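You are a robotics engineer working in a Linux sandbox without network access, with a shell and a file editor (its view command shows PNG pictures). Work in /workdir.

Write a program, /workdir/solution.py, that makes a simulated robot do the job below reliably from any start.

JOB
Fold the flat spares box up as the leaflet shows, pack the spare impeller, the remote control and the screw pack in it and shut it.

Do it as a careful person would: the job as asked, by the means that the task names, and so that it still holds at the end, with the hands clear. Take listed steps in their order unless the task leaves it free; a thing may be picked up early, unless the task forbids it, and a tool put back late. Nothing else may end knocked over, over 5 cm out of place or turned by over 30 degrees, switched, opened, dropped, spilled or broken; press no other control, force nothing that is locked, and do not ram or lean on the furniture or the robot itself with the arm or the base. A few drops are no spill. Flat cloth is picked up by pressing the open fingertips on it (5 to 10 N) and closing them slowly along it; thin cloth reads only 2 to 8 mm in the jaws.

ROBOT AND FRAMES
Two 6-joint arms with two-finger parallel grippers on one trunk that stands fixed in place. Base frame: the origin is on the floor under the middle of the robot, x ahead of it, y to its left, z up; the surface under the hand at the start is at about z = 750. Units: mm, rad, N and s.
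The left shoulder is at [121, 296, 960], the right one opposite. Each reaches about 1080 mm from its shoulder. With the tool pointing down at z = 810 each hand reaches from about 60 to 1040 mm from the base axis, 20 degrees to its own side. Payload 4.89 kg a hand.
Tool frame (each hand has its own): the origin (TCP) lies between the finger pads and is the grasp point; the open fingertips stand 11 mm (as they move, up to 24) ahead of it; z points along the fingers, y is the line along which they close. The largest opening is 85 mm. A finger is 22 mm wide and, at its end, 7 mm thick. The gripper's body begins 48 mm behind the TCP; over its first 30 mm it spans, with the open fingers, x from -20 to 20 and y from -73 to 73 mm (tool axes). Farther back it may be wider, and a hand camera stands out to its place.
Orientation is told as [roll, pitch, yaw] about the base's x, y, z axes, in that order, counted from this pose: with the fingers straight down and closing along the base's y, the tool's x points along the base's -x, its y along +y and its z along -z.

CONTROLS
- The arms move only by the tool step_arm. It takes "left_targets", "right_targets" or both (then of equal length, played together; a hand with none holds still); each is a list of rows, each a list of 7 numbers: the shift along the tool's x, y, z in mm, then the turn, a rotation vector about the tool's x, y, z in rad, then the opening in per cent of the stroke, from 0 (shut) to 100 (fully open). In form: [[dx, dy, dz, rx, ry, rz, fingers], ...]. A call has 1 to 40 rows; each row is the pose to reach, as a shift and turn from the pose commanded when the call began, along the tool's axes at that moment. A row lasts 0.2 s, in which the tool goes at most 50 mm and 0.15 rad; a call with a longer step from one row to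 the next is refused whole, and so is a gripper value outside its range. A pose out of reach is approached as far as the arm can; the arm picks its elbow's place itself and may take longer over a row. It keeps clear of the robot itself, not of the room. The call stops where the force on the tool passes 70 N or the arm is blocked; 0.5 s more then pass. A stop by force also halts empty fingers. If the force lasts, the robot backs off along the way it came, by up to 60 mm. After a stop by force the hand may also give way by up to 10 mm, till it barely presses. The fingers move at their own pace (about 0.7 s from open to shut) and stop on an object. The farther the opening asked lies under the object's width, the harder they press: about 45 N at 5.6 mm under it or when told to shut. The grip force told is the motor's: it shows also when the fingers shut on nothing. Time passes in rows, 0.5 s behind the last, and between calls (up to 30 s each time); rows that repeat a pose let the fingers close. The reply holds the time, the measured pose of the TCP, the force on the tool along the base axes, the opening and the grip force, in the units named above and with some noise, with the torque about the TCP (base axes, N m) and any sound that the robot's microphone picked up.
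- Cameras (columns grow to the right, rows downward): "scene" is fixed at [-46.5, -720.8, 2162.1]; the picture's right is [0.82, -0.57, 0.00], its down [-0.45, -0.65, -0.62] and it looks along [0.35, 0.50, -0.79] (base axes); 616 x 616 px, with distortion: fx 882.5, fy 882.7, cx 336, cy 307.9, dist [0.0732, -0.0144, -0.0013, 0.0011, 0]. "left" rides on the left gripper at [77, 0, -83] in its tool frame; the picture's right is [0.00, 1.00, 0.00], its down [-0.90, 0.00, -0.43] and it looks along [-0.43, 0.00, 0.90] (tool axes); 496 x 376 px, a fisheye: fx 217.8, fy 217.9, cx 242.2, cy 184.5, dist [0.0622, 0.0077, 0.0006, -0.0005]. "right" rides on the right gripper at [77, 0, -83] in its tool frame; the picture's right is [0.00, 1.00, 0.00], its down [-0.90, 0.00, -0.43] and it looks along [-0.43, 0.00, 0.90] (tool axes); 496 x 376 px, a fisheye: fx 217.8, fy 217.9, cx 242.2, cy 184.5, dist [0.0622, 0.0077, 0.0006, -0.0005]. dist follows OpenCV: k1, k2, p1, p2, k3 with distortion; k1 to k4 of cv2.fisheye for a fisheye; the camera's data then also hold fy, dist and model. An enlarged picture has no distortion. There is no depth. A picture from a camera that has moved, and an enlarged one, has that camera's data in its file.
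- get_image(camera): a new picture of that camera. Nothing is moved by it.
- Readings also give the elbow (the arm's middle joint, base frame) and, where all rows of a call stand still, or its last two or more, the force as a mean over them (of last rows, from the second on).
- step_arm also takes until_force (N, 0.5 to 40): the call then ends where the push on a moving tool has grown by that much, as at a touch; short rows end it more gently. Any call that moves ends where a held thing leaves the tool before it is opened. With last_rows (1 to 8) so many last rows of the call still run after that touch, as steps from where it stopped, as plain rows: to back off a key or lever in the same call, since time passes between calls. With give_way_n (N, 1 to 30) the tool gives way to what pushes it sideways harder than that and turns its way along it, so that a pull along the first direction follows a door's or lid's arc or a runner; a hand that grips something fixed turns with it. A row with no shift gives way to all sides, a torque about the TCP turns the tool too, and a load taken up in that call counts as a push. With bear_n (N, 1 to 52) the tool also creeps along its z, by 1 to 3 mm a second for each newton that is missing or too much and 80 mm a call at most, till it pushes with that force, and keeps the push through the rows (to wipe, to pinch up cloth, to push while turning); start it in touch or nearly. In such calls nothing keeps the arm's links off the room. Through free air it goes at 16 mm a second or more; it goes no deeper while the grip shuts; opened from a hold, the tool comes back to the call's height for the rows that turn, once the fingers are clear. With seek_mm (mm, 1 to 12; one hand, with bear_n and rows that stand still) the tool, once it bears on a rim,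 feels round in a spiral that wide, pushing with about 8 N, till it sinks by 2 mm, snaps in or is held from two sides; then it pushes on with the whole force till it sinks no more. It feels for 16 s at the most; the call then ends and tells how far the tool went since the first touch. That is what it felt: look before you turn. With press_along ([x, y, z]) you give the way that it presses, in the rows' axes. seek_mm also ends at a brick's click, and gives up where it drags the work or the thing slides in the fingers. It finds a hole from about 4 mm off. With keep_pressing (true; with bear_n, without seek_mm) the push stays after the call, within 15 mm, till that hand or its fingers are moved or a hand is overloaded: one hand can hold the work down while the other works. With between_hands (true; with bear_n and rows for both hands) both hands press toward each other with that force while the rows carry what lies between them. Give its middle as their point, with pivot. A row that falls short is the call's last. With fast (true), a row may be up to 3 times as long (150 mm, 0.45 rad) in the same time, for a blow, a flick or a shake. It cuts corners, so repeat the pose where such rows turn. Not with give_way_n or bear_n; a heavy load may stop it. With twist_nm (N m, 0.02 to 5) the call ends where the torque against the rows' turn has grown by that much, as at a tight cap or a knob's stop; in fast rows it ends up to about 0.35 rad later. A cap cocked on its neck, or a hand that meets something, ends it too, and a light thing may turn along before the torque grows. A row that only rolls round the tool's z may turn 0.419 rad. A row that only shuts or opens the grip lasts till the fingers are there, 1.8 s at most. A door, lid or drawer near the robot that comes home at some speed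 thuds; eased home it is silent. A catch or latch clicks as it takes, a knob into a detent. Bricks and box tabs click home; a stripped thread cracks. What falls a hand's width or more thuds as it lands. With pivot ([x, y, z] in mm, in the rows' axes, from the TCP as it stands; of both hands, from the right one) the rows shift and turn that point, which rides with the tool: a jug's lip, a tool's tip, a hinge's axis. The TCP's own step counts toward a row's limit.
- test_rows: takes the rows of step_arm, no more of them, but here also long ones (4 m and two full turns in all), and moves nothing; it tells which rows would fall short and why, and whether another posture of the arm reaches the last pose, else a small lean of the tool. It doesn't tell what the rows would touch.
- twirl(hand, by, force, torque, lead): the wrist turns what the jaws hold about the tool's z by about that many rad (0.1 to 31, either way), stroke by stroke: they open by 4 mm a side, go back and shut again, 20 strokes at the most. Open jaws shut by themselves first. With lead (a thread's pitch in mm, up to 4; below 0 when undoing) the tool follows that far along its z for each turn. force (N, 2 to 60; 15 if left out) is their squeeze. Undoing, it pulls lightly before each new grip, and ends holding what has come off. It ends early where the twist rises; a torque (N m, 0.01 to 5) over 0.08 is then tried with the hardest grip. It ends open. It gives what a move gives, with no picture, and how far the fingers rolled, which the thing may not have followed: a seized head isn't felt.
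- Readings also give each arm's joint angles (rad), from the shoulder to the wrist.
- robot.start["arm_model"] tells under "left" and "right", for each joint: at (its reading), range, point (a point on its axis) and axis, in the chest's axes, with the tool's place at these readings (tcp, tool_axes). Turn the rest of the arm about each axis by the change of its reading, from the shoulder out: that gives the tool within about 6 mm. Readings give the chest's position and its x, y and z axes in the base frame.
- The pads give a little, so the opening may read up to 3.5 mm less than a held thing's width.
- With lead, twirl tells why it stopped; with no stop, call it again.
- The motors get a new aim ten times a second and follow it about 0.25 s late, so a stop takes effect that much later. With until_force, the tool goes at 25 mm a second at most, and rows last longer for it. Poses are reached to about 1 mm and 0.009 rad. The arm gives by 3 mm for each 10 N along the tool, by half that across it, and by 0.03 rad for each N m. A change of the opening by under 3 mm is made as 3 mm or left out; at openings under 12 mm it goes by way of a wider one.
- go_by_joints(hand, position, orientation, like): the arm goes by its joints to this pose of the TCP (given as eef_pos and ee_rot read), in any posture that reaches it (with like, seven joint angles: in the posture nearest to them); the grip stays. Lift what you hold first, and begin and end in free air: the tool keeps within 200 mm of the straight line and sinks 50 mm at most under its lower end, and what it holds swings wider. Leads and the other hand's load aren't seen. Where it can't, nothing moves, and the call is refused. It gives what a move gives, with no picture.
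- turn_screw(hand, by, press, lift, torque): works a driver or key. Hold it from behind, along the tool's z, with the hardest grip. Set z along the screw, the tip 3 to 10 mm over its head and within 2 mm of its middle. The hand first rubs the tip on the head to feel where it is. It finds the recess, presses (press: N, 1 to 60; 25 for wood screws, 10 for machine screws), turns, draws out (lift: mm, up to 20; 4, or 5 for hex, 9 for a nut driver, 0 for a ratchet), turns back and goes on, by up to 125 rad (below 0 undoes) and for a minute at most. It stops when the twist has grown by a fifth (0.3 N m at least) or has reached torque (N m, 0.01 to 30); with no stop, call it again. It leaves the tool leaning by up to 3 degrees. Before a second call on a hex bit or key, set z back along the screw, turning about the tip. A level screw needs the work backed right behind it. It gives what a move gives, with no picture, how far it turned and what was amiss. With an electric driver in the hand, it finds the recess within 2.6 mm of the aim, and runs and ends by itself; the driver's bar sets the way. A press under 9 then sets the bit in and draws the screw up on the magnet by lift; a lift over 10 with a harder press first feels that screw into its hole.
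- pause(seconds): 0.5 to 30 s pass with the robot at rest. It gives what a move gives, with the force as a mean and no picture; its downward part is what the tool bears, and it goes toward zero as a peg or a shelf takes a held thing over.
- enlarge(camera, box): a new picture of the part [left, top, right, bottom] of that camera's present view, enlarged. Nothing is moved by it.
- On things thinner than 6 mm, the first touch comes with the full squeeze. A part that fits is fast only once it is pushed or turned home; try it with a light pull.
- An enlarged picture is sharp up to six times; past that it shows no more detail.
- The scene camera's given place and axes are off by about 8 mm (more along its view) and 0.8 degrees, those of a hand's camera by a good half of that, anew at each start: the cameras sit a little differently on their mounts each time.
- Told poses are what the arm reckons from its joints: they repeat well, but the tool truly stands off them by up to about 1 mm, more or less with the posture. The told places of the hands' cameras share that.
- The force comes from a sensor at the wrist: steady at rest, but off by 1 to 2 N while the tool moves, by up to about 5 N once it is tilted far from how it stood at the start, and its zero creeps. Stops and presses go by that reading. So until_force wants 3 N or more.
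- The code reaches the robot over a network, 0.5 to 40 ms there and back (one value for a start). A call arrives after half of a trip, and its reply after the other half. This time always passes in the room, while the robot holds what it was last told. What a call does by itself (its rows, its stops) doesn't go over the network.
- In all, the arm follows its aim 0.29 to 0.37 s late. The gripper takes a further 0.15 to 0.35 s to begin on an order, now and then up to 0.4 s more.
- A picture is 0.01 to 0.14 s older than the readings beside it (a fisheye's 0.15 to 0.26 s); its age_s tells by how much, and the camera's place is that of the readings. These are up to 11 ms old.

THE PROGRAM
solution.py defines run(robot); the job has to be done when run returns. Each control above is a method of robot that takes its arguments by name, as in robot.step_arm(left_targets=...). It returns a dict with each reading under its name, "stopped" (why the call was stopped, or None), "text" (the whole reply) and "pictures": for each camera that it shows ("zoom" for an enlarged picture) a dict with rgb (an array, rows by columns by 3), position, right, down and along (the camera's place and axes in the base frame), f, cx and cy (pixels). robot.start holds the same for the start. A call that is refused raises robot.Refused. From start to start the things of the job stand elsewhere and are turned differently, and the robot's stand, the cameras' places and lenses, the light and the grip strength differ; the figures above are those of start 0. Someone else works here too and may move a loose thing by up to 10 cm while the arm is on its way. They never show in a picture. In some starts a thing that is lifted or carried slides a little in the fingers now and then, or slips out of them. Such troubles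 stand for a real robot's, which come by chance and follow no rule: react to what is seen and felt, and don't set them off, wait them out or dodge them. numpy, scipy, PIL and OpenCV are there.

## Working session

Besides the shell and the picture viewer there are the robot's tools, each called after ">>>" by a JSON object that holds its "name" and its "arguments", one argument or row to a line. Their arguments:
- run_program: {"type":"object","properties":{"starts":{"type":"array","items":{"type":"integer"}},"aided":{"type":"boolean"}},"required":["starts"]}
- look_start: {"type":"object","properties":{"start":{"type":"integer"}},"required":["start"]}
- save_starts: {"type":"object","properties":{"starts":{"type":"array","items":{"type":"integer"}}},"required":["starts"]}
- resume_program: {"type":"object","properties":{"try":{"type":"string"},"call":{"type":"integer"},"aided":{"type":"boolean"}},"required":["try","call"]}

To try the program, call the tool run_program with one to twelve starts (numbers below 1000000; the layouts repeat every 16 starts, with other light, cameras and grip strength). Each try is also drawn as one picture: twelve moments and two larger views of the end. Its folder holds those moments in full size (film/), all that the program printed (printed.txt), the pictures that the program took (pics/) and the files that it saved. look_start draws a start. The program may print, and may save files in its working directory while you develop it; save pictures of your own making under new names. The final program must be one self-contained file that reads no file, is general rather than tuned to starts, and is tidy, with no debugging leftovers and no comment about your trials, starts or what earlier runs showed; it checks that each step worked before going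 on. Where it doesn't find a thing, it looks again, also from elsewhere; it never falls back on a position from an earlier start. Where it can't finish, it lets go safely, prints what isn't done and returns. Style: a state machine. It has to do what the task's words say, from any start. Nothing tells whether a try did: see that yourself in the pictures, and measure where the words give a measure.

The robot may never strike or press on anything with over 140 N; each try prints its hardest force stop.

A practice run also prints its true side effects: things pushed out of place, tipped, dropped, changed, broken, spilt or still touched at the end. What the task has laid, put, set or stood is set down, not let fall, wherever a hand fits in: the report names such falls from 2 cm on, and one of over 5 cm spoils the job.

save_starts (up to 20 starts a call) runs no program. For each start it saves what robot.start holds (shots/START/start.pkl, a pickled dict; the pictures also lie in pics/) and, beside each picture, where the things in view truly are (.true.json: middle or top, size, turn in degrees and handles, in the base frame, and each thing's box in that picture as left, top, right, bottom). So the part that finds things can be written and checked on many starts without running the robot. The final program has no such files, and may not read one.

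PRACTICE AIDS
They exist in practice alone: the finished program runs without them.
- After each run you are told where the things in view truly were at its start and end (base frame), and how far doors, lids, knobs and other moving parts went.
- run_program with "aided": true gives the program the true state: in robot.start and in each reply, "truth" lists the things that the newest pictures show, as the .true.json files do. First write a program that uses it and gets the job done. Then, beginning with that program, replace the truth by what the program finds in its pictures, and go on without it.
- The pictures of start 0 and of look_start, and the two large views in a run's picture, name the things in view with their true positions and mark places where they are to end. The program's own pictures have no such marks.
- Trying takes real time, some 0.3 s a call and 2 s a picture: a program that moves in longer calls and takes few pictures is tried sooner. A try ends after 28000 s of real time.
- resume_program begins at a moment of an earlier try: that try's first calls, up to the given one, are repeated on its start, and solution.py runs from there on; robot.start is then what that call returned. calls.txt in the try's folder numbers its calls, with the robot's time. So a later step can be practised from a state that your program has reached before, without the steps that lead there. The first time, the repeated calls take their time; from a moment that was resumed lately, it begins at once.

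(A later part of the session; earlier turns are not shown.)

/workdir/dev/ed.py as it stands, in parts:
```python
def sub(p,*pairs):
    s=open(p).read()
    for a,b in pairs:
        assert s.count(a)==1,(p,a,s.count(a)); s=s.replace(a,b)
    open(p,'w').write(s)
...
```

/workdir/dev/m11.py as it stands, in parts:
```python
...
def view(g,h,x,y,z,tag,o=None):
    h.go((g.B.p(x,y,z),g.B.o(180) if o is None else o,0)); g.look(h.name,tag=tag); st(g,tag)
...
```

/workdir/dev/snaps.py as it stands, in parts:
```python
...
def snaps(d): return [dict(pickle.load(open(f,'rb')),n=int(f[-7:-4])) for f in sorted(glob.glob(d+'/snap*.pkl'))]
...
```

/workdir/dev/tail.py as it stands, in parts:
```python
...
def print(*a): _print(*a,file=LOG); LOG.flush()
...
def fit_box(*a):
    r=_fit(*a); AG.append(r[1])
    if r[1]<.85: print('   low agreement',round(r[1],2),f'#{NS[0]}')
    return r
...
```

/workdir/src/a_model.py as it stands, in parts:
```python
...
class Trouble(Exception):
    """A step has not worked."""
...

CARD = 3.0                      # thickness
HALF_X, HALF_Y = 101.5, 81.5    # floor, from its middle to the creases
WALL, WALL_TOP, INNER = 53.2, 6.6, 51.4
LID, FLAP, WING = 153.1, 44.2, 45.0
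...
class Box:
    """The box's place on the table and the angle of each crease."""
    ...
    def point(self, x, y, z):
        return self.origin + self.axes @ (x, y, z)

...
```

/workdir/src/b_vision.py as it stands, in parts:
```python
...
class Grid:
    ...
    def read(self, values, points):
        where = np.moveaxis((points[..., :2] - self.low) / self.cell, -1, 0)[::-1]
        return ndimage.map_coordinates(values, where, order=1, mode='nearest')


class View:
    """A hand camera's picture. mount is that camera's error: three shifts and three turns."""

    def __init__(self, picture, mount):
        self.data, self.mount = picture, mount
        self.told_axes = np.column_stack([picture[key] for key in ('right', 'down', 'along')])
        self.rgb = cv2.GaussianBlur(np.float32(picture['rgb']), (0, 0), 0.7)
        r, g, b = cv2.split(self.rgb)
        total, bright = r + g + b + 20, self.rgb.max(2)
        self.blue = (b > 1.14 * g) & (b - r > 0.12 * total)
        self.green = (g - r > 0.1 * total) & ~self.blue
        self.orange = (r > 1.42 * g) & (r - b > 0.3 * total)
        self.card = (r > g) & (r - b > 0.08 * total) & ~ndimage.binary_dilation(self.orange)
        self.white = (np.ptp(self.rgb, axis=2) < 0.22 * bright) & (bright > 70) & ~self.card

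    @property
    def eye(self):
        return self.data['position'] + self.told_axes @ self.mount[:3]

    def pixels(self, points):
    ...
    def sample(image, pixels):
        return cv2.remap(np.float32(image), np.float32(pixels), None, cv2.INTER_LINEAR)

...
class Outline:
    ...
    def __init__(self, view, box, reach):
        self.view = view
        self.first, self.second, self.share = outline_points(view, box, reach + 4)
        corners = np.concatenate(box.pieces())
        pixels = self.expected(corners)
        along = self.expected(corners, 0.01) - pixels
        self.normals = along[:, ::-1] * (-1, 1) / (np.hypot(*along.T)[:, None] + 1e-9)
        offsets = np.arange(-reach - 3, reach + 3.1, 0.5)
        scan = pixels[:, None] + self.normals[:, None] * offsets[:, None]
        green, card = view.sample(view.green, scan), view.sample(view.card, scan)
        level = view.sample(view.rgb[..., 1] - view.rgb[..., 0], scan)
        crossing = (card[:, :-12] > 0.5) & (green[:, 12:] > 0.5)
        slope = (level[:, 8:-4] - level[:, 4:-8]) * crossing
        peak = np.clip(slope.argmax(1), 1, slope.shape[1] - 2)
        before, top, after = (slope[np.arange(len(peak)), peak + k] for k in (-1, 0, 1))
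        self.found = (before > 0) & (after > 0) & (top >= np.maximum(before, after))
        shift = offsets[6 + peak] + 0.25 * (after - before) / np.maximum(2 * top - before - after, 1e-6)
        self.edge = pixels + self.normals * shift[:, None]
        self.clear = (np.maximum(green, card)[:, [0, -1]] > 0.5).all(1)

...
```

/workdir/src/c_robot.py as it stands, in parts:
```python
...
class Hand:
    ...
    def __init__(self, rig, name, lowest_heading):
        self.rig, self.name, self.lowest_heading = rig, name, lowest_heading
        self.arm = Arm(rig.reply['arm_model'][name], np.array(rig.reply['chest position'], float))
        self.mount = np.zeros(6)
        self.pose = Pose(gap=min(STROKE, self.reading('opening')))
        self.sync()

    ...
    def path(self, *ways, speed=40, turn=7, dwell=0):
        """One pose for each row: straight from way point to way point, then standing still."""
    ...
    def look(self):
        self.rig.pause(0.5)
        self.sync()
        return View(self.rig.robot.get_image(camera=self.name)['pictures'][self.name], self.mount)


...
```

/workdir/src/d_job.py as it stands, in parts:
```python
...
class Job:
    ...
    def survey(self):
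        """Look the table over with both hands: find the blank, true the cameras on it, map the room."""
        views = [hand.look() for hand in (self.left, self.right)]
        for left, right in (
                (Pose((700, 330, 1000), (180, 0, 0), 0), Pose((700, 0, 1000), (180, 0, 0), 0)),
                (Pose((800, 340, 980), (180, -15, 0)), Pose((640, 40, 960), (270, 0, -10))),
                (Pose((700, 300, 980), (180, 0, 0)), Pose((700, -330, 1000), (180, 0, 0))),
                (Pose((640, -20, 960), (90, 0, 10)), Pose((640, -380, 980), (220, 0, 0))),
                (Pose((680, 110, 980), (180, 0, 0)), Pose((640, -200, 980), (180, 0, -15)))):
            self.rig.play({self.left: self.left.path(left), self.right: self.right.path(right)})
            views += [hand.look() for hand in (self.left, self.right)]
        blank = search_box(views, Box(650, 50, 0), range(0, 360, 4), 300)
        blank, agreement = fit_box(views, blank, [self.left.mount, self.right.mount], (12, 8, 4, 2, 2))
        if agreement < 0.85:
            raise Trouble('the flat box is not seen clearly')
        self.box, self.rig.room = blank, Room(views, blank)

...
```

```bash
cd /workdir && cat src/e_pack.py && cat dev/tail.py && cat dev/mk.py && cat dev/tv.py && cat dev/ed.py
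```

```text
    def pack(self, count):
        """Fetch spares till so many of them are seen in the box."""
        self.release()
        self.right.go(Pose(self.box.point(0, 330, 270), self.box.stance(180), 0))
        for _ in range(4):
            seen = find_spares(self.inspect(self.left, (-45, -10, 180)), Grid.around(self.box.origin, 110, 2))
            packed = {name: shapes for name, shapes in seen.items() if self.box.contains(np.concatenate(shapes).mean(0))}
            if len(packed) >= count:
                return
            spare = next(spare for spare in self.spares if spare.name not in packed)
            self.fetch(spare, sum(packed.values(), []))
        raise Trouble(f'the {spare.name} does not get into the box')

    def seek(self, spare):
        for x, y, z, lean in ((760, 290, 960, -15), (900, 370, 900, -25), (600, 330, 960, -15), (900, 150, 900, -25),
                              (760, 60, 960, -15), (560, 60, 960, 0), (760, -200, 980, -15), (540, -200, 980, 0)):
            pose = Pose(np.array([x, y, z]), np.array([180, lean, -5]), 0)
            if not self.rig.objection({self.left: self.left.path(pose)}):
                self.left.go(pose)
                place = find_spare(self.left.look(), spare, self.rig.room.top)
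                if place is not None:
                    return place
        raise Trouble(f'the {spare.name} is not in sight')

    def choose_grasp(self, spare, place, obstacles=()):
        """The most upright grasp that the arm can reach and that leaves the fingers room."""
        crowded, options = crowding(place, [*obstacles, self.box.footprint()]), []
        for grip, turn, pitch, roll in product(spare.grips, range(-360, 361, spare.symmetry), range(-42, 43, 6), range(-18, 19, 6)):
            grasp = Grasp(spare, grip, place[2] + turn, pitch, roll)
            pose = grasp.pose(place)
            camera = pose.tip + attitude(pose.stance) @ (77, 0, -106)
            if 10 < pose.stance[0] < 305 and camera[2] > TABLE_Z + 45:
                awkward = abs(pitch) + abs(roll) * pose.gap / 15 + abs(pose.stance[0] - 180) / 15
                options.append((awkward + 15 * spare.grips.index(grip), grasp, pose))
        for _, grasp, pose in sorted(options, key=lambda option: option[0]):
            if not crowded(finger_points(pose)) and not self.rig.objection({self.left: self.left.path(pose.raised(60), pose)}):
                return grasp
        self.spares.sort(key=lambda other: other is spare)
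        raise Trouble(f'the {spare.name} is out of reach or hemmed in')

    def choose_spot(self, grasp, packed):
        """The pose for setting a spare down in the box, clear of the others, the walls, the wings and the flap."""
        box, crowded, options = self.box, crowding(self.box.origin, packed), []
        for heading in (box.yaw, box.yaw - 90):
            turned = grasp._replace(turn=grasp.turn + heading - grasp.heading)
            place = np.array([*box.origin[:2], turned.turn])
            pose = turned.pose(place)._replace(gap=grasp.width + RELEASE)
            outline = np.concatenate([tween([*shape, shape[0]], 6) for shape in grasp.spare.footprint(place)])
            knuckles = [pose.tip + attitude(pose.stance) @ (x, y * (pose.gap / 2 + 29), -49) for x in (-15, 15) for y in (-1, 1)]
            spans = box.local(np.array(knuckles))[:, :2], (outline - box.origin[:2]) @ box.axes[:2, :2]
            points = np.concatenate([outline, finger_points(pose)])
            for spot in product(range(-60, 61, 3), repeat=2):
                outside = overhang(spans[0] + spot, (-100, -73), (100, 80)) + overhang(spans[1] + spot, (-90, -63), (90, 72))
                shift = box.way(*spot, 0)
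                cost = 100 * outside + 5 * crowded(points + shift[:2]) + math.dist(spot, grasp.spare.spot)
                options.append((cost, pose._replace(tip=pose.tip + shift, gap=None)))
        return min(options, key=lambda option: option[0])[1]

    def come_over(self, spare):
        """Bring the open hand over a spare, till a look from there shows that it has stayed in its place."""
        hand, place, others = self.left, self.seek(spare), []
        for _ in range(5):
            above = self.choose_grasp(spare, place, others).pose(place).raised(60)
            hand.go(above)
            view = hand.look()
            place = find_spare(view, spare, Grid.around(place, 180, 2))
            if place is None:
                place = self.seek(spare)
                continue
            seen = find_spares(view, Grid.around(place, 130, 2))
            others = sum((shapes for name, shapes in seen.items() if name != spare.name), [])
            grasp = self.choose_grasp(spare, place, others)
            if np.linalg.norm(grasp.pose(place).raised(60).tip - above.tip) < 15:
                return grasp, place
        raise Trouble(f'the {spare.name} does not stay in its place')

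    def fetch(self, spare, packed):
        """Carry a spare low over the table and set it down in the box.

        One that could only be reached at a slant is set down before the box, to be taken anew.
        """
        hand, box = self.left, self.box
        grasp, place = self.come_over(spare)
        start = grasp.pose(place)
        height, front = start.tip[2] - TABLE_Z, box.point(0, -175, 0)
        out = np.array([min(start.tip[0], self.rig.room.row_end.min() - 90), *start.tip[1:]]) + 30 * UP
        if math.hypot(grasp.pitch, grasp.roll) > 15:
            end = Pose(front + height * UP, start.stance)
            way = [out, end.raised(30)]
        else:
            end = self.choose_spot(grasp, packed)
            before = box.point(box.local(end.tip)[0], -145, height)
            way = [out, Pose(front + (height + 30) * UP, end.stance), before + 68 * UP, end.raised(68)]
        hand.go(start.raised(32))
        hand.sync()
        if hand.touch(start, force=5, speed=5) and hand.measured().tip[2] - start.tip[2] > 3:
            raise Trouble('a finger has come down on something')
        try:
            hand.grip(grasp.width)
            hand.go(start.tip + 30 * UP, speed=10)
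            hand.go(*way, speed=30)
            if not hand.gripping:
                raise Slip(f'the {spare.name} has slipped out')
            hand.sync()
            if hand.touch(end, force=4, speed=5) and hand.pose.tip[2] - end.tip[2] > 12:
                hand.go(*way[:0:-1], speed=30)
                raise Trouble(f'the {spare.name} has met something on its way down')
        except Trouble:
            if hand.gripping:
                hand.touch(np.append(hand.pose.tip[:2], start.tip[2]), force=4, speed=5)
            raise
        finally:
            hand.go(Pose(gap=grasp.width + RELEASE))
        hand.go(hand.pose.raised(100), speed=20)

    def behind_lid(self, back, lid, radius, lean, heading=270, clear=0):
        """The shut right hand behind the lid: under its end while it is low, else against its face."""
        stance, angle = self.box.stance(heading, 0, lean), back + lid
        if angle < 90 - lean:
            spot = on_lid(back, lid, LID + 1.4) + (FINGER_HALF + clear) * polar(-lean)
            spot -= np.interp(angle, [30, 70], [28, 21]) * polar(90 - lean)
        else:
            normal = polar(angle - 90)
            spot = on_lid(back, lid, radius) + normal * (clear + shut_fingers_extent(stance, self.box.way(0, *normal)))
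        return Pose(self.box.point(0, *spot), stance, 0)

    def astride(self, lid, gap=62, lean=None):
        """One finger on the lid, the other behind the back wall as a stop for the box."""
        spot = on_lid(90, lid + 4.5, 52)    # a little further, for the finger's give
        if lean is None:
            lean = math.degrees(math.acos((HALF_Y + CARD / 2 - spot[0]) / gap))
        return Pose(self.box.point(0, *(spot + gap / 2 * polar(-lean))), self.box.stance(180, 0, lean), gap)

    def before_flap(self, lid, way, radius, clear=0):
        """The shut left hand on the flap's outer face; way is the flap's direction in the y-z plane."""
        spot = on_lid(90, lid, LID) - CARD / 2 * polar(lid) + radius * polar(way) + clear * polar(way - 90)
        return Pose(self.box.point(0, *(spot - FINGER_HALF * polar(25))), self.box.stance(90, 0, -25), 0)

    def inspect_lid(self):
        guesses = [{'back wall': 89, 'lid': 91, 'lid flap': 88}]
        guesses += sweep('lid', range(64, 85, 4), {'back wall': 89, 'lid flap': 75})
        guesses += [{'back wall': back, 'lid': lid, 'lid flap': 63} for back in range(24, 91, 6) for lid in (2, 14, 26, 38, 50, 62)]
        self.inspect(self.right, (-45, 170, 280), 180, guesses)
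        return self.angle('back wall') + self.angle('lid') > 174

    def shut(self):
        """The right hand tips the lid over, and the left tucks the flap in behind the inner wall."""
        left, right = self.left, self.right
        self.hold_wall_top()
        if self.inspect_lid():
            return self.release()
        box, start = self.box, min(30, self.angle('back wall') - 1)
        right.go(self.behind_lid(start, 0, 0, 35, 270, 30).raised(130), self.behind_lid(start, 0, 0, 35, 270, 30))
        right.go(self.behind_lid(start, 0, 0, 35, 270, 5), speed=8)
        right.go(*(self.behind_lid(*key) for key in
                   tween([(start, 0, 132, 35), (50, 2, 132, 28), (70, 6, 132, 18), (88, 10, 132, 15)], 6)))
        right.go(*(self.behind_lid(*key) for key in tween(
            [(88, 10, 132, 15, 270), (90, 17, 95, 20, 270), (90, 25, 60, 25, 270), (90, 42, 55, 30, 225), (90, 57, 52, 30, 180)], 7)))
        right.go(*(self.astride(52.5, gap, 30) for gap in np.linspace(12, 62, 12)), dwell=2)
        right.go(self.astride(52.5), turn=2)

        self.holder = None
        left.let_up(box.way(0, -8, 16))
        left.go(box.point(0, -135, 85))
        self.rig.play({right: right.path(self.astride(64), speed=2),
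                       left: left.path(self.before_flap(64, 203, 60, 10), self.before_flap(64, 203, 35, 10), speed=20)})
        left.go(*(self.before_flap(64, way, 35) for way in np.linspace(213, 260, 12)))
        keys = tween([(64, 260, 35), (73, 266, 27), (79, 268, 16)], 6)
        self.rig.play({right: [self.astride(key[0]) for key in keys], left: [self.before_flap(*key) for key in keys]})
        left.go(box.point(0, -100, 72), box.point(0, -150, 120))
        free = right.force[2]
        for lid in (83, 87, 90):
            right.go(self.astride(lid), speed=2)
            if right.force[2] - free > 12:
                break
        self.rig.pause(6)
        right.go(right.pose.tip + box.way(0, 6, 12), speed=2)
        right.go(right.pose.tip + box.way(0, 110, 60), box.point(0, 250, 280))
        self.rig.pause(3)
        if not self.inspect_lid():
            raise Trouble('the lid has sprung open')


def run(robot):
    Job(robot).run()

# ---- dev only
import pickle, traceback
np.set_printoptions(precision=1,suppress=True,linewidth=170)
LOG=open('log.txt','w'); _print=print; TR={}; NS=[0]
def print(*a): _print(*a,file=LOG); LOG.flush()
ab=lambda n:''.join(w[0] for w in n.split()) if ' ' in n else n
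def _wrap(c,n):
    def deco(f):
        old=getattr(c,n); setattr(c,n,lambda *a,**k:f(old,*a,**k))
    return deco
@_wrap(Hand,'look')
def _(old,h):
    h.rig.pause(.5); h.sync(); r=h.rig.robot.get_image(camera=h.name); NS[0]+=1
    TR.update({t['name'].replace('flat spares box ',''):t for t in r.get('truth',[])})
    if not globals().get('DRY'): pickle.dump(dict(tag='x',cam=h.name,pic=r['pictures'][h.name],truth=dict(TR),mount=h.mount.copy(),box=None if not JOB[0].box else (JOB[0].box.place,JOB[0].box.angles)),open(f'snap{NS[0]:03d}.pkl','wb'))
    return View(r['pictures'][h.name],h.mount)
JOB=[None]; SEEN={}
def report(j,tag):
    b=j.box; t=TR.get('flat spares box'); out=[]
    for n,a in b.angles.items():
        ta=TR.get(n,{}).get('now')
        if abs(a-SEEN.get(n,0))>2.5 or (ta is not None and abs(ta-a)>4 and abs(ta-SEEN.get('t'+n,0))>2): out.append(f'{ab(n)}={a:.0f}'+('' if ta is None else f'/{ta:.0f}')); SEEN[n]=a; SEEN['t'+n]=ta or 0
    print(f' {tag} #{NS[0]} t={j.rig.reply["time"]:.0f}',b.place,*([f'err{b.place-[*t["centre"][:2],t["yaw"]%360]}'] if t else []),f'ag{AG[-1]:.2f}',*out)
AG=[0]; _fit=fit_box
def fit_box(*a):
    r=_fit(*a); AG.append(r[1])
    if r[1]<.85: print('   low agreement',round(r[1],2),f'#{NS[0]}')
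    return r
_bm=best_match; SC=[0]
def best_match(*a):
    r=_bm(*a); SC.append(r[1]); return r
_fs=find_spare
def find_spare(v,sp,g):
    p=_fs(v,sp,g); t=TR.get(sp.name)
    if p is not None or SC[-1]>1.1: print(f'   {sp.name[:6]} #{NS[0]} {SC[-1]:.2f}',p,*([f'true{t["centre"]} {t["yaw"]} tilt{t["tilt"]}'] if t else []))
    return p
for _n in ('inspect','find_box','survey'):
    @_wrap(Job,_n)
    def _(old,j,*a,_n=_n):
        r=old(j,*a); report(j,_n[:7]); return r
@_wrap(Rig,'play')
def _(old,g,paths,**k):
    t=g.reply['time']
    try: return old(g,paths,**k)
    except Trouble as e:
        if not str(e).startswith(('an arm','a place')) or 1: print('   play:',str(e)[:60],[(h.name,p[-1].tip,p[-1].stance) for h,p in paths.items()],traceback.extract_stack(limit=5)[0].name)
        raise
    finally:
        if g.reply['time']!=t:
            extra=[l[:160] for l in g.reply['text'].split('\n') if l and not l.startswith(('time','left_','right_','chest','left joints','right joints','truth','stops')) and 'as was asked' not in l]
            if extra: print('   !',*extra)
            if VERB[0] and JOB[0].box: print(f'     t={g.reply["time"]:.0f}',*[f'{h.name[0]} {JOB[0].box.local(h.measured().tip)} F{h.force@JOB[0].box.axes} g{h.reading("opening"):.0f}/{h.reading("finger_force"):.0f}' for h in paths])
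VERB=[0]
def run(robot):
    if 'arm_model' not in robot.start: robot.start['arm_model']=MODEL
    j=JOB[0]=Job(robot); names=[n for n,_ in j.states]
    def logged(n,f):
        def g():
            VERB[0]=any(v in n for v in VERBOSE); print(f'== {n} t={j.rig.reply["time"]:.0f} call={CALLS[0]}')
            if j.box and not globals().get('DRY') and n not in SEEN: SEEN[n]=0; pickle.dump(dict(box=(j.box.place,j.box.angles),mounts=(j.left.mount,j.right.mount),room=j.rig.room.__dict__|{'grid':None,'top':None,'spacing':None},poses=(tuple(j.left.pose),tuple(j.right.pose)),holder=j.holder and (j.holder[0].name,j.holder[1]),call=CALLS[0]),open(f'state{names.index(n):02d}.pkl','wb'))
            f()
        return g
    j.states=[(n,logged(n,f)) for n,f in j.states][FIRST:LAST]
    for m in ('step_arm','pause','get_image'):
        def count(*a,_f=getattr(robot,m),**k): CALLS[0]+=1; return _f(*a,**k)
        setattr(robot,m,count)
    if STATE:
        S=pickle.loads(STATE); j.box=Box(*S['box'][0],S['box'][1]); j.left.mount[:],j.right.mount[:]=S['mounts']
        r=j.rig.room=Room.__new__(Room); r.__dict__.update(S['room']); r.top=Grid((r.near,r.right),(r.far,r.wall),3)
        if S['poses']: j.left.pose,j.right.pose=(Pose(*p) for p in S['poses'])
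        j.holder=S['holder'] and (getattr(j,S['holder'][0]),S['holder'][1]); CALLS[0]=S['call']
    try: hook(j); j.run()
    except Exception: print(traceback.format_exc()[-900:])
CALLS=[0]
def hook(j): pass
"""mk.py final | mk.py [first=N last=N verb=a,b run=DIR hook=FILE]"""
import sys,glob,pickle
src=''.join(open(f).read() for f in sorted(glob.glob('/workdir/src/[a-e]_*.py')))
if sys.argv[1:]!=['final']:
    o=dict(a.split('=') for a in sys.argv[1:]); first=int(o.get('first',0)); st=None; model=None
    if 'run' in o:
        st=open(f"/workdir/runs/{o['run']}/state{first:02d}.pkl",'rb').read()
        if 'call' in o:
            S=pickle.loads(st); S.update(call=int(o['call']),box=pickle.load(open(f"/workdir/runs/{o['run']}/snap{int(o['snap']):03d}.pkl",'rb'))['box'],poses=None,holder=None); st=pickle.dumps(S)
        print('resume at call',pickle.loads(st)['call'])
        model=pickle.load(open(f"/workdir/shots/{int(o['run'].split('start')[1])%16}/start.pkl",'rb'))['arm_model']
    src+=open('/workdir/dev/tail.py').read()+f"FIRST={first}; LAST={o.get('last')}; VERBOSE={[v for v in o.get('verb','').split(',') if v]}\nSTATE={st!r}\nMODEL={model!r}\n"
    if 'hook' in o: src+=open(o['hook']).read()
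open('/workdir/solution.py','w').write(src)
import sys,time; sys.path.insert(0,'/workdir/dev')
from snaps import *
np.set_printoptions(precision=2,suppress=True,linewidth=170)
import glob
exec(''.join(open(f).read() for f in sorted(glob.glob('/workdir/src/[ab]_*.py'))))
def tbox(T):
    b=T['flat spares box']; return Box(*b['centre'][:2],b['yaw']%360,{n:(t['now'] if abs(t['now'])>.7 else 0) for n,t in T.items() if 'now' in t})
def draw(v,box,tag=''):
    o=Outline(v,box,2); im=cv2.resize(v.data['rgb'],None,fx=2,fy=2,interpolation=cv2.INTER_CUBIC)
    c=np.concatenate(box.pieces())
    for p,f,cl in zip(o.expected(c),o.found,o.clear): cv2.circle(im,tuple(np.int32(np.round(p*2+.5))),1,(255,255,0) if f else (255,0,0) if cl else (0,0,255),-1)
    return label(im,tag)
def sub(p,*pairs):
    s=open(p).read()
    for a,b in pairs:
        assert s.count(a)==1,(p,a,s.count(a)); s=s.replace(a,b)
    open(p,'w').write(s)
def between(p,a,b,new):
    s=open(p).read(); i=s.index(a); j=s.index(b,i); open(p,'w').write(s[:i]+new+s[j:])
```

```bash
cd /workdir && for f in snaps t3 t8 t10 t11 t5 t6 h1 h2; do echo "--- $f"; cat dev/$f.py; done; cat dev/lg.sh dev/pk.sh
```

```text
--- snaps
import pickle,glob,sys,cv2,numpy as np
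def snaps(d): return [dict(pickle.load(open(f,'rb')),n=int(f[-7:-4])) for f in sorted(glob.glob(d+'/snap*.pkl'))]
def sheet(ims,cols=4,out='/workdir/v.png'):
    ims=list(ims); 
    while len(ims)%cols: ims.append(np.zeros_like(ims[0]))
    cv2.imwrite(out,np.vstack([np.hstack(ims[i:i+cols]) for i in range(0,len(ims),cols)])[...,::-1])
def label(im,t):
    im=np.ascontiguousarray(im); cv2.putText(im,t,(5,18),0,.55,(255,255,0),2); return im
if __name__=='__main__':
    S=[s for s in snaps(sys.argv[1]) if s['cam']!='scene' and s['tag']]; a,b=map(int,sys.argv[2:4])
    print(len(S)); sheet([label(s['pic']['rgb'].copy(),f"{s['n']} {s['cam']} {s['tag']}") for s in S[a:b]])
--- t3
exec(open('/workdir/dev/tv.py').read())
import json
_bm=best_match; SC=[]
def best_match(*a):
    r=_bm(*a); SC.append(r[1]); return r
for s in range(16):
    d=pickle.load(open(f'shots/{s}/start.pkl','rb')); T={}
    for c in ('scene','left','right'):
        for t in json.load(open(f'shots/{s}/pics/000_{c}.true.json'))['things']: T[t['name']]=t
    M={'left':np.zeros(6),'right':np.zeros(6)}
    V=[View(d['pictures'][c],M[c]) for c in M]
    b=search_box(V,Box(650,50,0),range(0,360,4),300); b,ag=fit_box(V,b,list(M.values()),(12,8,4,2,2))
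    r=Room(V,b); out=[]; t0=time.time()
    for sp,off in zip(SPARES,(0,0,90)):
        for v in V:
            p=find_spare(v,sp,r.top); t=T[sp.name]
            out.append(f'{SC[-1]:.2f}'+('' if p is None else '(%d,%d,%d)'%(*(p[:2]-t['centre'][:2]),(p[2]-t['yaw']-off+sp.symmetry/2)%sp.symmetry-sp.symmetry/2)))
        out.append('|')
    print(s,r.near,r.wall,r.right,r.far,r.row_end.min(),*out,f'{time.time()-t0:.1f}s')
--- t8
exec(open('/workdir/dev/tv.py').read())
_bm=best_match; SC=[]
def best_match(*a):
    r=_bm(*a); SC.append(r[1]); return r
for run,n in [(a.split(':')[0],int(a.split(':')[1])) for a in sys.argv[1:]]:
    s=pickle.load(open(glob.glob(f'/workdir/runs/{run}*/snap{n:03d}.pkl')[0],'rb')); v=View(s['pic'],s['mount']); out=[]
    for sp in SPARES:
        p=find_spare(v,sp,Grid.around(s['box'][0],110,2) if v.eye[1]<0 else Grid((500,0),(1150,590),3)); out.append(f'{SC[-1]:.2f} {p}')
    print(run,n,*out,sep=' | ')
--- t10
exec(open('/workdir/dev/tv.py').read())
ims=[]
for a in sys.argv[1:]:
    run,n=a.split(':'); s=pickle.load(open(f'/workdir/runs/{run}/snap{int(n):03d}.pkl','rb')); v=View(s['pic'],s['mount'])
    b,ag=fit_box([v],Box(*s['box'][0],s['box'][1])); m=np.zeros_like(s['pic']['rgb'])
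    for k,col in (('green',(0,120,0)),('card',(140,110,60)),('white',(255,255,255)),('blue',(0,0,255)),('orange',(255,120,0))): m[getattr(v,k)]=col
    ims+=[cv2.resize(draw(v,b,f'{a} {ag:.2f}'),None,fx=.75,fy=.75,interpolation=cv2.INTER_AREA),cv2.resize(m,None,fx=1.5,fy=1.5,interpolation=0)]
sheet(ims,2)
--- t11
exec(open('/workdir/dev/tv.py').read())
import json,os
R=[]
for s in sorted(int(x) for x in os.listdir('shots')):
    d=pickle.load(open(f'shots/{s}/start.pkl','rb')); T={}
    for c in ('scene','left','right'):
        for t in json.load(open(f'shots/{s}/pics/000_{c}.true.json'))['things']: T[t['name']]=t
    t=T['flat spares box']; b=Box(*t['centre'][:2],t['yaw'])
    for c in ('left','right'):
        v=View(d['pictures'][c],np.zeros(6)); P=np.array([[b.point(x,y,3) for x in range(-80,81,8)] for y in range(-170,300,8)])
        col=v.sample(v.rgb,v.pixels(P)).reshape(-1,3); col=col[col.max(1)>60]; col=col[(col[:,0]>.9*col[:,1])&(col[:,0]>1.05*col[:,2])]
        g=v.rgb[v.green&(v.rgb.max(2)>50)]; o=v.rgb[ndimage.binary_erosion(v.orange)]
        f=lambda a:np.median(a[:,[0,2]]/a[:,1:2],0) if len(a) else (np.nan,)*2
        pad=v.rgb[(np.ptp(v.rgb,axis=2)<.25*v.rgb.max(2))&(v.rgb.max(2)>130)]
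        R.append([s,*f(col),np.median(col[:,1]) if len(col) else np.nan,*f(g),*f(o),*f(pad)])
R=np.array(R); print('card r/g b/g g | green r/g b/g | orange r/g b/g | white r/g b/g')
for q in (0,2,10,50,90,98,100): print(q,np.nanpercentile(R[:,1:],q,axis=0))
print(R[np.argsort(R[:,1]/R[:,2])[:4]]); 
N=R[:,1:].copy(); 
for k in (3,5,7): N[:,k:k+2]/=R[:,1:3]/np.nanmedian(R[:,1:3],0)
for q in (0,2,50,98,100): print('norm',q,np.nanpercentile(N[:,3:],q,axis=0))
--- t5
import sys
sys.argv=['','[]']; exec(open('/workdir/dev/dry.py').read())
from collections import Counter
C=Counter()
for n in range(16):
    d=pickle.load(open(f'/workdir/shots/{n}/start.pkl','rb')); T={}
    for c in ('scene','left','right'):
        for t in json.load(open(f'/workdir/shots/{n}/pics/000_{c}.true.json'))['things']: T[t['name']]=t
    t=T['flat spares box']; V=[View(d['pictures'][c],np.zeros(6)) for c in ('left','right')]
    room=Room(V,Box(*t['centre'][:2],t['yaw']%360)); j=Job(Fake(d)); j.rig.room=room; j.box=Box(620,-120,180)
    j.right.go(Pose((620,-450,1020),(180,0,0),0)); j.left.go(Pose((760,290,960),(180,-15,-5),0))
    for sp,o in zip(SPARES,(0,0,90)):
        for a in range(0,360,60):
            p=np.array([*(T[sp.name]['centre'][:2]+100*polar(a+n*7)),(T[sp.name]['yaw']+o)%sp.symmetry])
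            foot=room.row_end[np.abs(room.row_y-p[1])<50]
            if p[1]>room.wall-55 or (len(foot) and p[0]>foot.min()-55): C['skip']+=1; continue
            try: g=j.choose_grasp(sp,p); C[int(math.hypot(g.pitch,g.roll)//8*8)]+=1
            except Trouble: C['fail']+=1; print(n,sp.name,p,room.wall,foot.min())
print(C)
--- t6
exec(open('/workdir/dev/tv.py').read())
def crop(run,n,name,r=90,true=True,place=None):
    s=pickle.load(open(f'/workdir/runs/{run}/snap{n:03d}.pkl','rb')); v=View(s['pic'],s['mount']); t=s['truth'][name]; c=v.pixels(np.array(t['centre'])).astype(int)
    k=400/(2*r); o=c-r; pad=lambda a:np.pad(a,((r,r),(r,r),(0,0)))[c[1]:c[1]+2*r,c[0]:c[0]+2*r]
    im=cv2.resize(pad(s['pic']['rgb']),(400,400),interpolation=cv2.INTER_CUBIC)
    m=np.zeros_like(s['pic']['rgb'])
    for a,col in (('green',(0,120,0)),('card',(140,110,60)),('white',(255,255,255)),('blue',(0,0,255)),('orange',(255,120,0))): m[getattr(v,a)]=col
    sp=[x for x in SPARES if x.name==name][0]
    for pc in sp.placed((*t['centre'][:2],t['yaw']+(90 if 'screw' in name else 0))):
        cv2.polylines(im,[cv2.convexHull(np.int32(np.round((v.pixels(pc+(0,0,t['foot_top_z'][0]-750))-o+.5)*k)))],True,(255,255,0),1)
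    return label(im,f'{run[:3]} {n}'),cv2.resize(pad(m),(400,400),interpolation=cv2.INTER_NEAREST)
if __name__=='__main__':
    A=[crop('047_start10',67,'spare impeller',100),crop('047_start10',48,'spare impeller',80),crop('044_start11',58,'spare impeller',80)]
    sheet([a[0] for a in A]+[a[1] for a in A],3)
--- h1
def hook(j):
    def test():
        j.left.go(Pose(gap=0)); j.right.go(Pose(gap=0))
        V=[h.look() for h in (j.left,j.right)]; t=TR['flat spares box']; j.box=Box(*t['centre'][:2],t['yaw']%360)
        sg=-1
        for d,sx,sy,q in [(-1,-1,-1,0),(-.4,-1,-1,0),(0,-1,-1,0),(.6,-1,-1,0),(-1,1,1,1),(-.4,1,1,1),(0,1,1,1),(.6,1,1,1)]:
            b=j.box; start=np.array([*b.point(0,68,0)[:2],b.yaw]); end=start+np.array([0,50,-14])*sg; sg=-sg
            places=[start]+tween([start,end],10); cage=(Nook(j.left,sx,sy,0),Nook(j.right,-sx,1,q))
            def move(poses,**pace): j.rig.play({n.hand:n.hand.path(*poses(n),**pace) for n in cage})
            move(lambda n:[n.pose(start,11,60),n.pose(start,11,8)]); tb={}
            for n in cage: n.hand.touch(n.pose(start,11,-5)); tb[n]=n.height(start)
            move(lambda n:[n.pose(start,o,tb[n]-d) for o in (11,0)],speed=4); h0=[n.height(start)-tb[n] for n in cage]
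            move(lambda n:[n.pose(p,0,tb[n]-d) for p in places[1:]]); h1=[n.height(end)-tb[n] for n in cage]; F=[n.hand.force for n in cage]
            move(lambda n:[n.pose(end,8,z) for z in (2,100)])
            j.left.look(); t=TR['flat spares box']; j.box=b=Box(*t['centre'][:2],t['yaw']%360)
            print(d,sx,sy,q,np.array([*tb.values()]),np.array(h0),np.array(h1),*F,'err',np.array([*b.point(0,68,0)[:2],b.yaw])-end)
    j.states=[('test',test)]
--- h2
def hook(j):
    og=Hand.go
    def go(h,*w,**k):
        if traceback.extract_stack(limit=2)[0].name=='fold_ear' and len(w) in (14,10) and w[-1].tip[2]<800:
            for part in ((w[:7],w[7:11],w[11:]) if len(w)==14 else (w[:2],w[2:4],w[4:])):
                og(h,*part); r=j.rig.robot.get_image(camera=h.name); T={ab(t['name'].replace('flat spares box ','')):t.get('now') for t in r['truth']}
                print('     ',j.box.local(h.measured().tip),'F',h.force@j.box.axes,{k:T.get(k) for k in ('ls','lfe','rs','rfe')})
        else: og(h,*w,**k)
    Hand.go=go
#!/bin/bash
# lg.sh RUN : log without the verbose lines
grep -v "^     t=" /workdir/runs/$1/log.txt | sed 's/array//g; s/  */ /g' | cut -c1-${2:-170}
#!/bin/bash
# pk.sh RUN [N]: the packing part of a log, short
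dev/lg.sh $1 150 | sed -n '/packing one/,$p' | grep -v "^ !\|^ inspect\|^ find_bo" | uniq | head -${2:-30}
```

```bash
cd /workdir && ls runs | tail -30; sh dev/lg.sh 051_start16 | head -40
```

```text
031_start3
032_start3
033_start3
034_start3
035_start3
036_start3
037_start3
038_start3
039_start3
040_start3
041_start2
042_start13
042_start4
043_start1
043_start11
044_start11
045_start3
046_start3
047_start10
048_start17
048_start22
048_start25
049_start17
050_start25
051_start16
051_start17
051_start24
051_start25
051_start27
051_start30
== finding the flat box t=0 call=0
 survey #12 t=28 [592.7 72.5 124.7] err[-0.3 0.5 -0.3] ag0.87
== lining the flat box up t=28 call=29
 find_bo #14 t=32 [592.9 72.3 124.7] err[-0.1 0.3 -0.3] ag0.87
 low agreement 0.66 #16
 low agreement 0.64 #16
 low agreement 0.66 #16
 low agreement 0.66 #16
 find_bo #16 t=38 [592.9 72.3 124.7] err[-0.1 0.3 -0.3] ag0.66
 low agreement 0.64 #18
 low agreement 0.65 #18
 low agreement 0.64 #18
 low agreement 0.64 #18
 find_bo #18 t=41 [592.9 72.3 124.7] err[-0.1 0.3 -0.3] ag0.64
lining the flat box up: the flat box is lost from sight
 find_bo #20 t=53 [592.9 72.4 124.7] err[-0.1 0.4 -0.3] ag0.85
== lining the flat box up t=53 call=53
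 find_bo #22 t=56 [592.9 72.5 124.7] err[-0.1 0.5 -0.3] ag0.87
 low agreement 0.73 #24
 low agreement 0.72 #24
 low agreement 0.73 #24
 low agreement 0.73 #24
 find_bo #24 t=62 [592.5 72.6 124.6] err[-0.5 0.6 -0.4] ag0.73
 low agreement 0.73 #26
 low agreement 0.73 #26
 low agreement 0.73 #26
 low agreement 0.73 #26
 find_bo #26 t=65 [592.6 72.5 124.6] err[-0.4 0.5 -0.4] ag0.73
lining the flat box up: the flat box is lost from sight
 find_bo #28 t=77 [592.7 72.5 124.8] err[-0.3 0.5 -0.2] ag0.87
== lining the flat box up t=77 call=77
 find_bo #30 t=80 [592.7 72.5 124.8] err[-0.3 0.5 -0.2] ag0.86
 low agreement 0.69 #32
 low agreement 0.69 #32
 low agreement 0.69 #32
 low agreement 0.69 #32
 find_bo #32 t=86 [592.7 72.5 124.8] err[-0.3 0.5 -0.2] ag0.69
 low agreement 0.72 #34
 low agreement 0.68 #34
 low agreement 0.72 #34
```

```bash
cd /workdir && cp -r src src_051 && python3 - <<'E'
exec(open('dev/ed.py').read())
sub('src/b_vision.py',
('''class View:
    """A hand camera's picture. mount is that camera's error: three shifts and three turns."""

    def __init__(self, picture, mount):
        self.data, self.mount = picture, mount
        self.told_axes = np.column_stack([picture[key] for key in ('right', 'down', 'along')])
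        self.rgb = cv2.GaussianBlur(np.float32(picture['rgb']), (0, 0), 0.7)
''','''class View:
    """A hand camera's picture.

    mount is that camera's error, three shifts and three turns; gains undo its colour cast.
    """

    def __init__(self, picture, mount, gains=1.0):
        self.data, self.mount = picture, mount
        self.told_axes = np.column_stack([picture[key] for key in ('right', 'down', 'along')])
        self.rgb = cv2.GaussianBlur(np.float32(picture['rgb'] * gains), (0, 0), 0.7)
'''),
('''def best_match(''','''def white_balance(views, blank):
    """The gains for red, green and blue that give the flat blank its proper colour in these views."""
    spots = np.array([[blank.point(x, y, CARD) for x in range(-80, 81, 8)] for y in range(-170, 300, 8)])
    r, g, b = np.concatenate([view.sample(view.data['rgb'], view.pixels(spots)) for view in views]).reshape(-1, 3).T
    brown = (g > 50) & (r > 0.9 * g) & (r > 1.1 * b)
    if brown.sum() < 100:
        raise Trouble('the flat box is not in sight')
    return CARD_COLOUR / np.median(np.array([r, g, b])[:, brown] / g[brown], axis=1)


def best_match('''),
('''        offsets = np.arange(-reach - 3, reach + 3.1, 0.5)
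''','''        offsets = np.arange(-reach - 4, reach + 4.1, 0.5)
'''),
('''        crossing = (card[:, :-12] > 0.5) & (green[:, 12:] > 0.5)
        slope = (level[:, 8:-4] - level[:, 4:-8]) * crossing
        peak = np.clip(slope.argmax(1), 1, slope.shape[1] - 2)
        before, top, after = (slope[np.arange(len(peak)), peak + k] for k in (-1, 0, 1))
        self.found = (before > 0) & (after > 0) & (top >= np.maximum(before, after))
        shift = offsets[6 + peak] + 0.25''','''        crossing = (card[:, :-16] + card[:, 3:-13] > 0.5) & (green[:, 13:-3] + green[:, 16:] > 0.5)
        slope = level[:, 10:-6] - level[:, 6:-10]
        rows, peak = np.arange(len(slope)), np.clip((slope * crossing).argmax(1), 1, slope.shape[1] - 2)
        before, top, after = (slope[rows, peak + k] for k in (-1, 0, 1))
        self.found = crossing[rows, peak] & (top >= np.maximum(before, after)) & (top > 0)
        shift = offsets[8 + peak] + 0.25'''))
sub('src/a_model.py',('''CARD = 3.0                      # thickness
''','''CARD = 3.0                      # thickness
CARD_COLOUR = (1.17, 1, 0.73)   # red, green and blue in proportion
'''))
sub('src/c_robot.py',('self.mount = np.zeros(6)','self.mount, self.gains = np.zeros(6), np.ones(3)'),
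("['pictures'][self.name], self.mount)","['pictures'][self.name], self.mount, self.gains)"))
sub('src/d_job.py',('''        blank, agreement = fit_box(views, blank, [''','''        for first, hand in enumerate((self.left, self.right)):
            hand.gains = white_balance(views[first::2], blank)
            views[first::2] = [View(view.data, hand.mount, hand.gains) for view in views[first::2]]
        blank, agreement = fit_box(views, blank, ['''))
sub('dev/tail.py',("mount=h.mount.copy(),","mount=h.mount.copy(),gains=h.gains,"),("return View(r['pictures'][h.name],h.mount)","return View(r['pictures'][h.name],h.mount,h.gains)"),
("mounts=(j.left.mount,j.right.mount),","mounts=(j.left.mount,j.right.mount),gains=(j.left.gains,j.right.gains),"),
("j.left.mount[:],j.right.mount[:]=S['mounts']","j.left.mount[:],j.right.mount[:]=S['mounts']; j.left.gains,j.right.gains=S.get('gains',(1.,1.))"))
E
cat > dev/t12.py <<'E'
"""agreement / error over all snaps of runs, old vs new vision"""
import sys,glob,pickle,numpy as np
from multiprocessing import Pool
sys.path.insert(0,'/workdir/dev'); from snaps import snaps
np.set_printoptions(precision=2,suppress=True,linewidth=170)
def load(d):
    G={}; exec(''.join(open(f).read() for f in sorted(glob.glob(f'/workdir/{d}/[ab]_*.py'))),G); return G
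def one(run):
    S=snaps('/workdir/runs/'+run); out=[]
    for d in ('src_051','src'):
        G=load(d); View,Box=G['View'],G['Box']; M={c:np.zeros(6) for c in('left','right')}; g={c:() for c in M}
        V=[View(s['pic'],M[s['cam']]) for s in S[:12]]
        b=G['search_box'](V,Box(650,50,0),range(0,360,4),300)
        if d=='src':
            g={c:(G['white_balance'](V[i::2],b),) for i,c in enumerate(M)}; V=[View(s['pic'],M[s['cam']],*g[s['cam']]) for s in S[:12]]
        b,ag0=G['fit_box'](V,b,list(M.values()),(12,8,4,2,2)); A=[];E=[]
        for s,nx in zip(S[12:],S[13:]):
            t=s['truth']['flat spares box']; b=Box(*nx['box'][0],nx['box'][1])
            if np.linalg.norm(b.place[:2]-t['centre'][:2])>6: continue
            b,ag=G['fit_box']([View(s['pic'],M[s['cam']],*g[s['cam']])],b); A.append(ag); E.append(np.abs(b.place-[*t['centre'][:2],t['yaw']%360]))
        out.append(f'{ag0:.2f} ag{np.percentile(A,[0,10,50])} err{np.percentile(E,90,axis=0)}')
    return f'{run} '+' | '.join(out)+f' {[x[0].round(2) for x in g.values()]}'.replace('array','')
if __name__=='__main__':
    for r in Pool(4).imap(one,sys.argv[1:]): print(r)
E
nproc; time OMP_NUM_THREADS=1 python3 dev/t12.py 047_start10 048_start22 051_start16 051_start17 051_start24 051_start25 051_start27 051_start30
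```

```text
2
047_start10 0.98 ag[0.   0.59 0.98] err[0.77 2.18 0.4 ] | 0.99 ag[0.   0.64 0.99] err[0.79 2.24 0.38] [([0.96, 1.  , 1.06]), ([1.  , 1.  , 1.01])]
048_start22 0.98 ag[0.   0.74 0.94] err[1.   1.88 0.43] | 0.99 ag[0.   0.83 1.  ] err[0.99 1.96 0.43] [([1.  , 1.  , 0.98]), ([1.06, 1.  , 0.94])]
051_start16 0.87 ag[0.48 0.54 0.8 ] err[0.76 1.24 0.3 ] | 0.99 ag[0.95 0.98 0.99] err[0.63 1.03 0.32] [([1.06, 1.  , 0.92]), ([1.04, 1.  , 0.91])]
051_start17 0.99 ag[0.   0.6  0.98] err[0.66 1.38 0.37] | 0.99 ag[0.   0.66 0.99] err[0.64 1.34 0.38] [([1.02, 1.  , 0.94]), ([1.  , 1.  , 0.96])]
051_start24 0.99 ag[0.   0.72 0.99] err[0.99 1.28 0.32] | 1.00 ag[0.   0.77 0.99] err[1.   1.29 0.25] [([0.99, 1.  , 0.99]), ([0.97, 1.  , 1.  ])]
051_start25 0.98 ag[0.   0.65 0.97] err[1.51 2.22 0.58] | 0.99 ag[0.   0.8  0.99] err[1.51 2.36 0.56] [([0.99, 1.  , 1.  ]), ([0.99, 1.  , 1.02])]
051_start27 0.91 ag[0.   0.11 0.91] err[0.57 1.57 0.39] | 0.99 ag[0.   0.7  0.99] err[0.65 1.73 0.41] [([1.04, 1.  , 0.92]), ([1.02, 1.  , 0.95])]
051_start30 0.99 ag[0.   0.59 0.98] err[1.06 1.64 0.34] | 0.99 ag[0.   0.59 0.99] err[1.05 1.78 0.34] [([0.97, 1.  , 1.07]), ([1.  , 1.  , 1.05])]
real	1m4.716s
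user	2m3.509s
sys	0m0.866s
```

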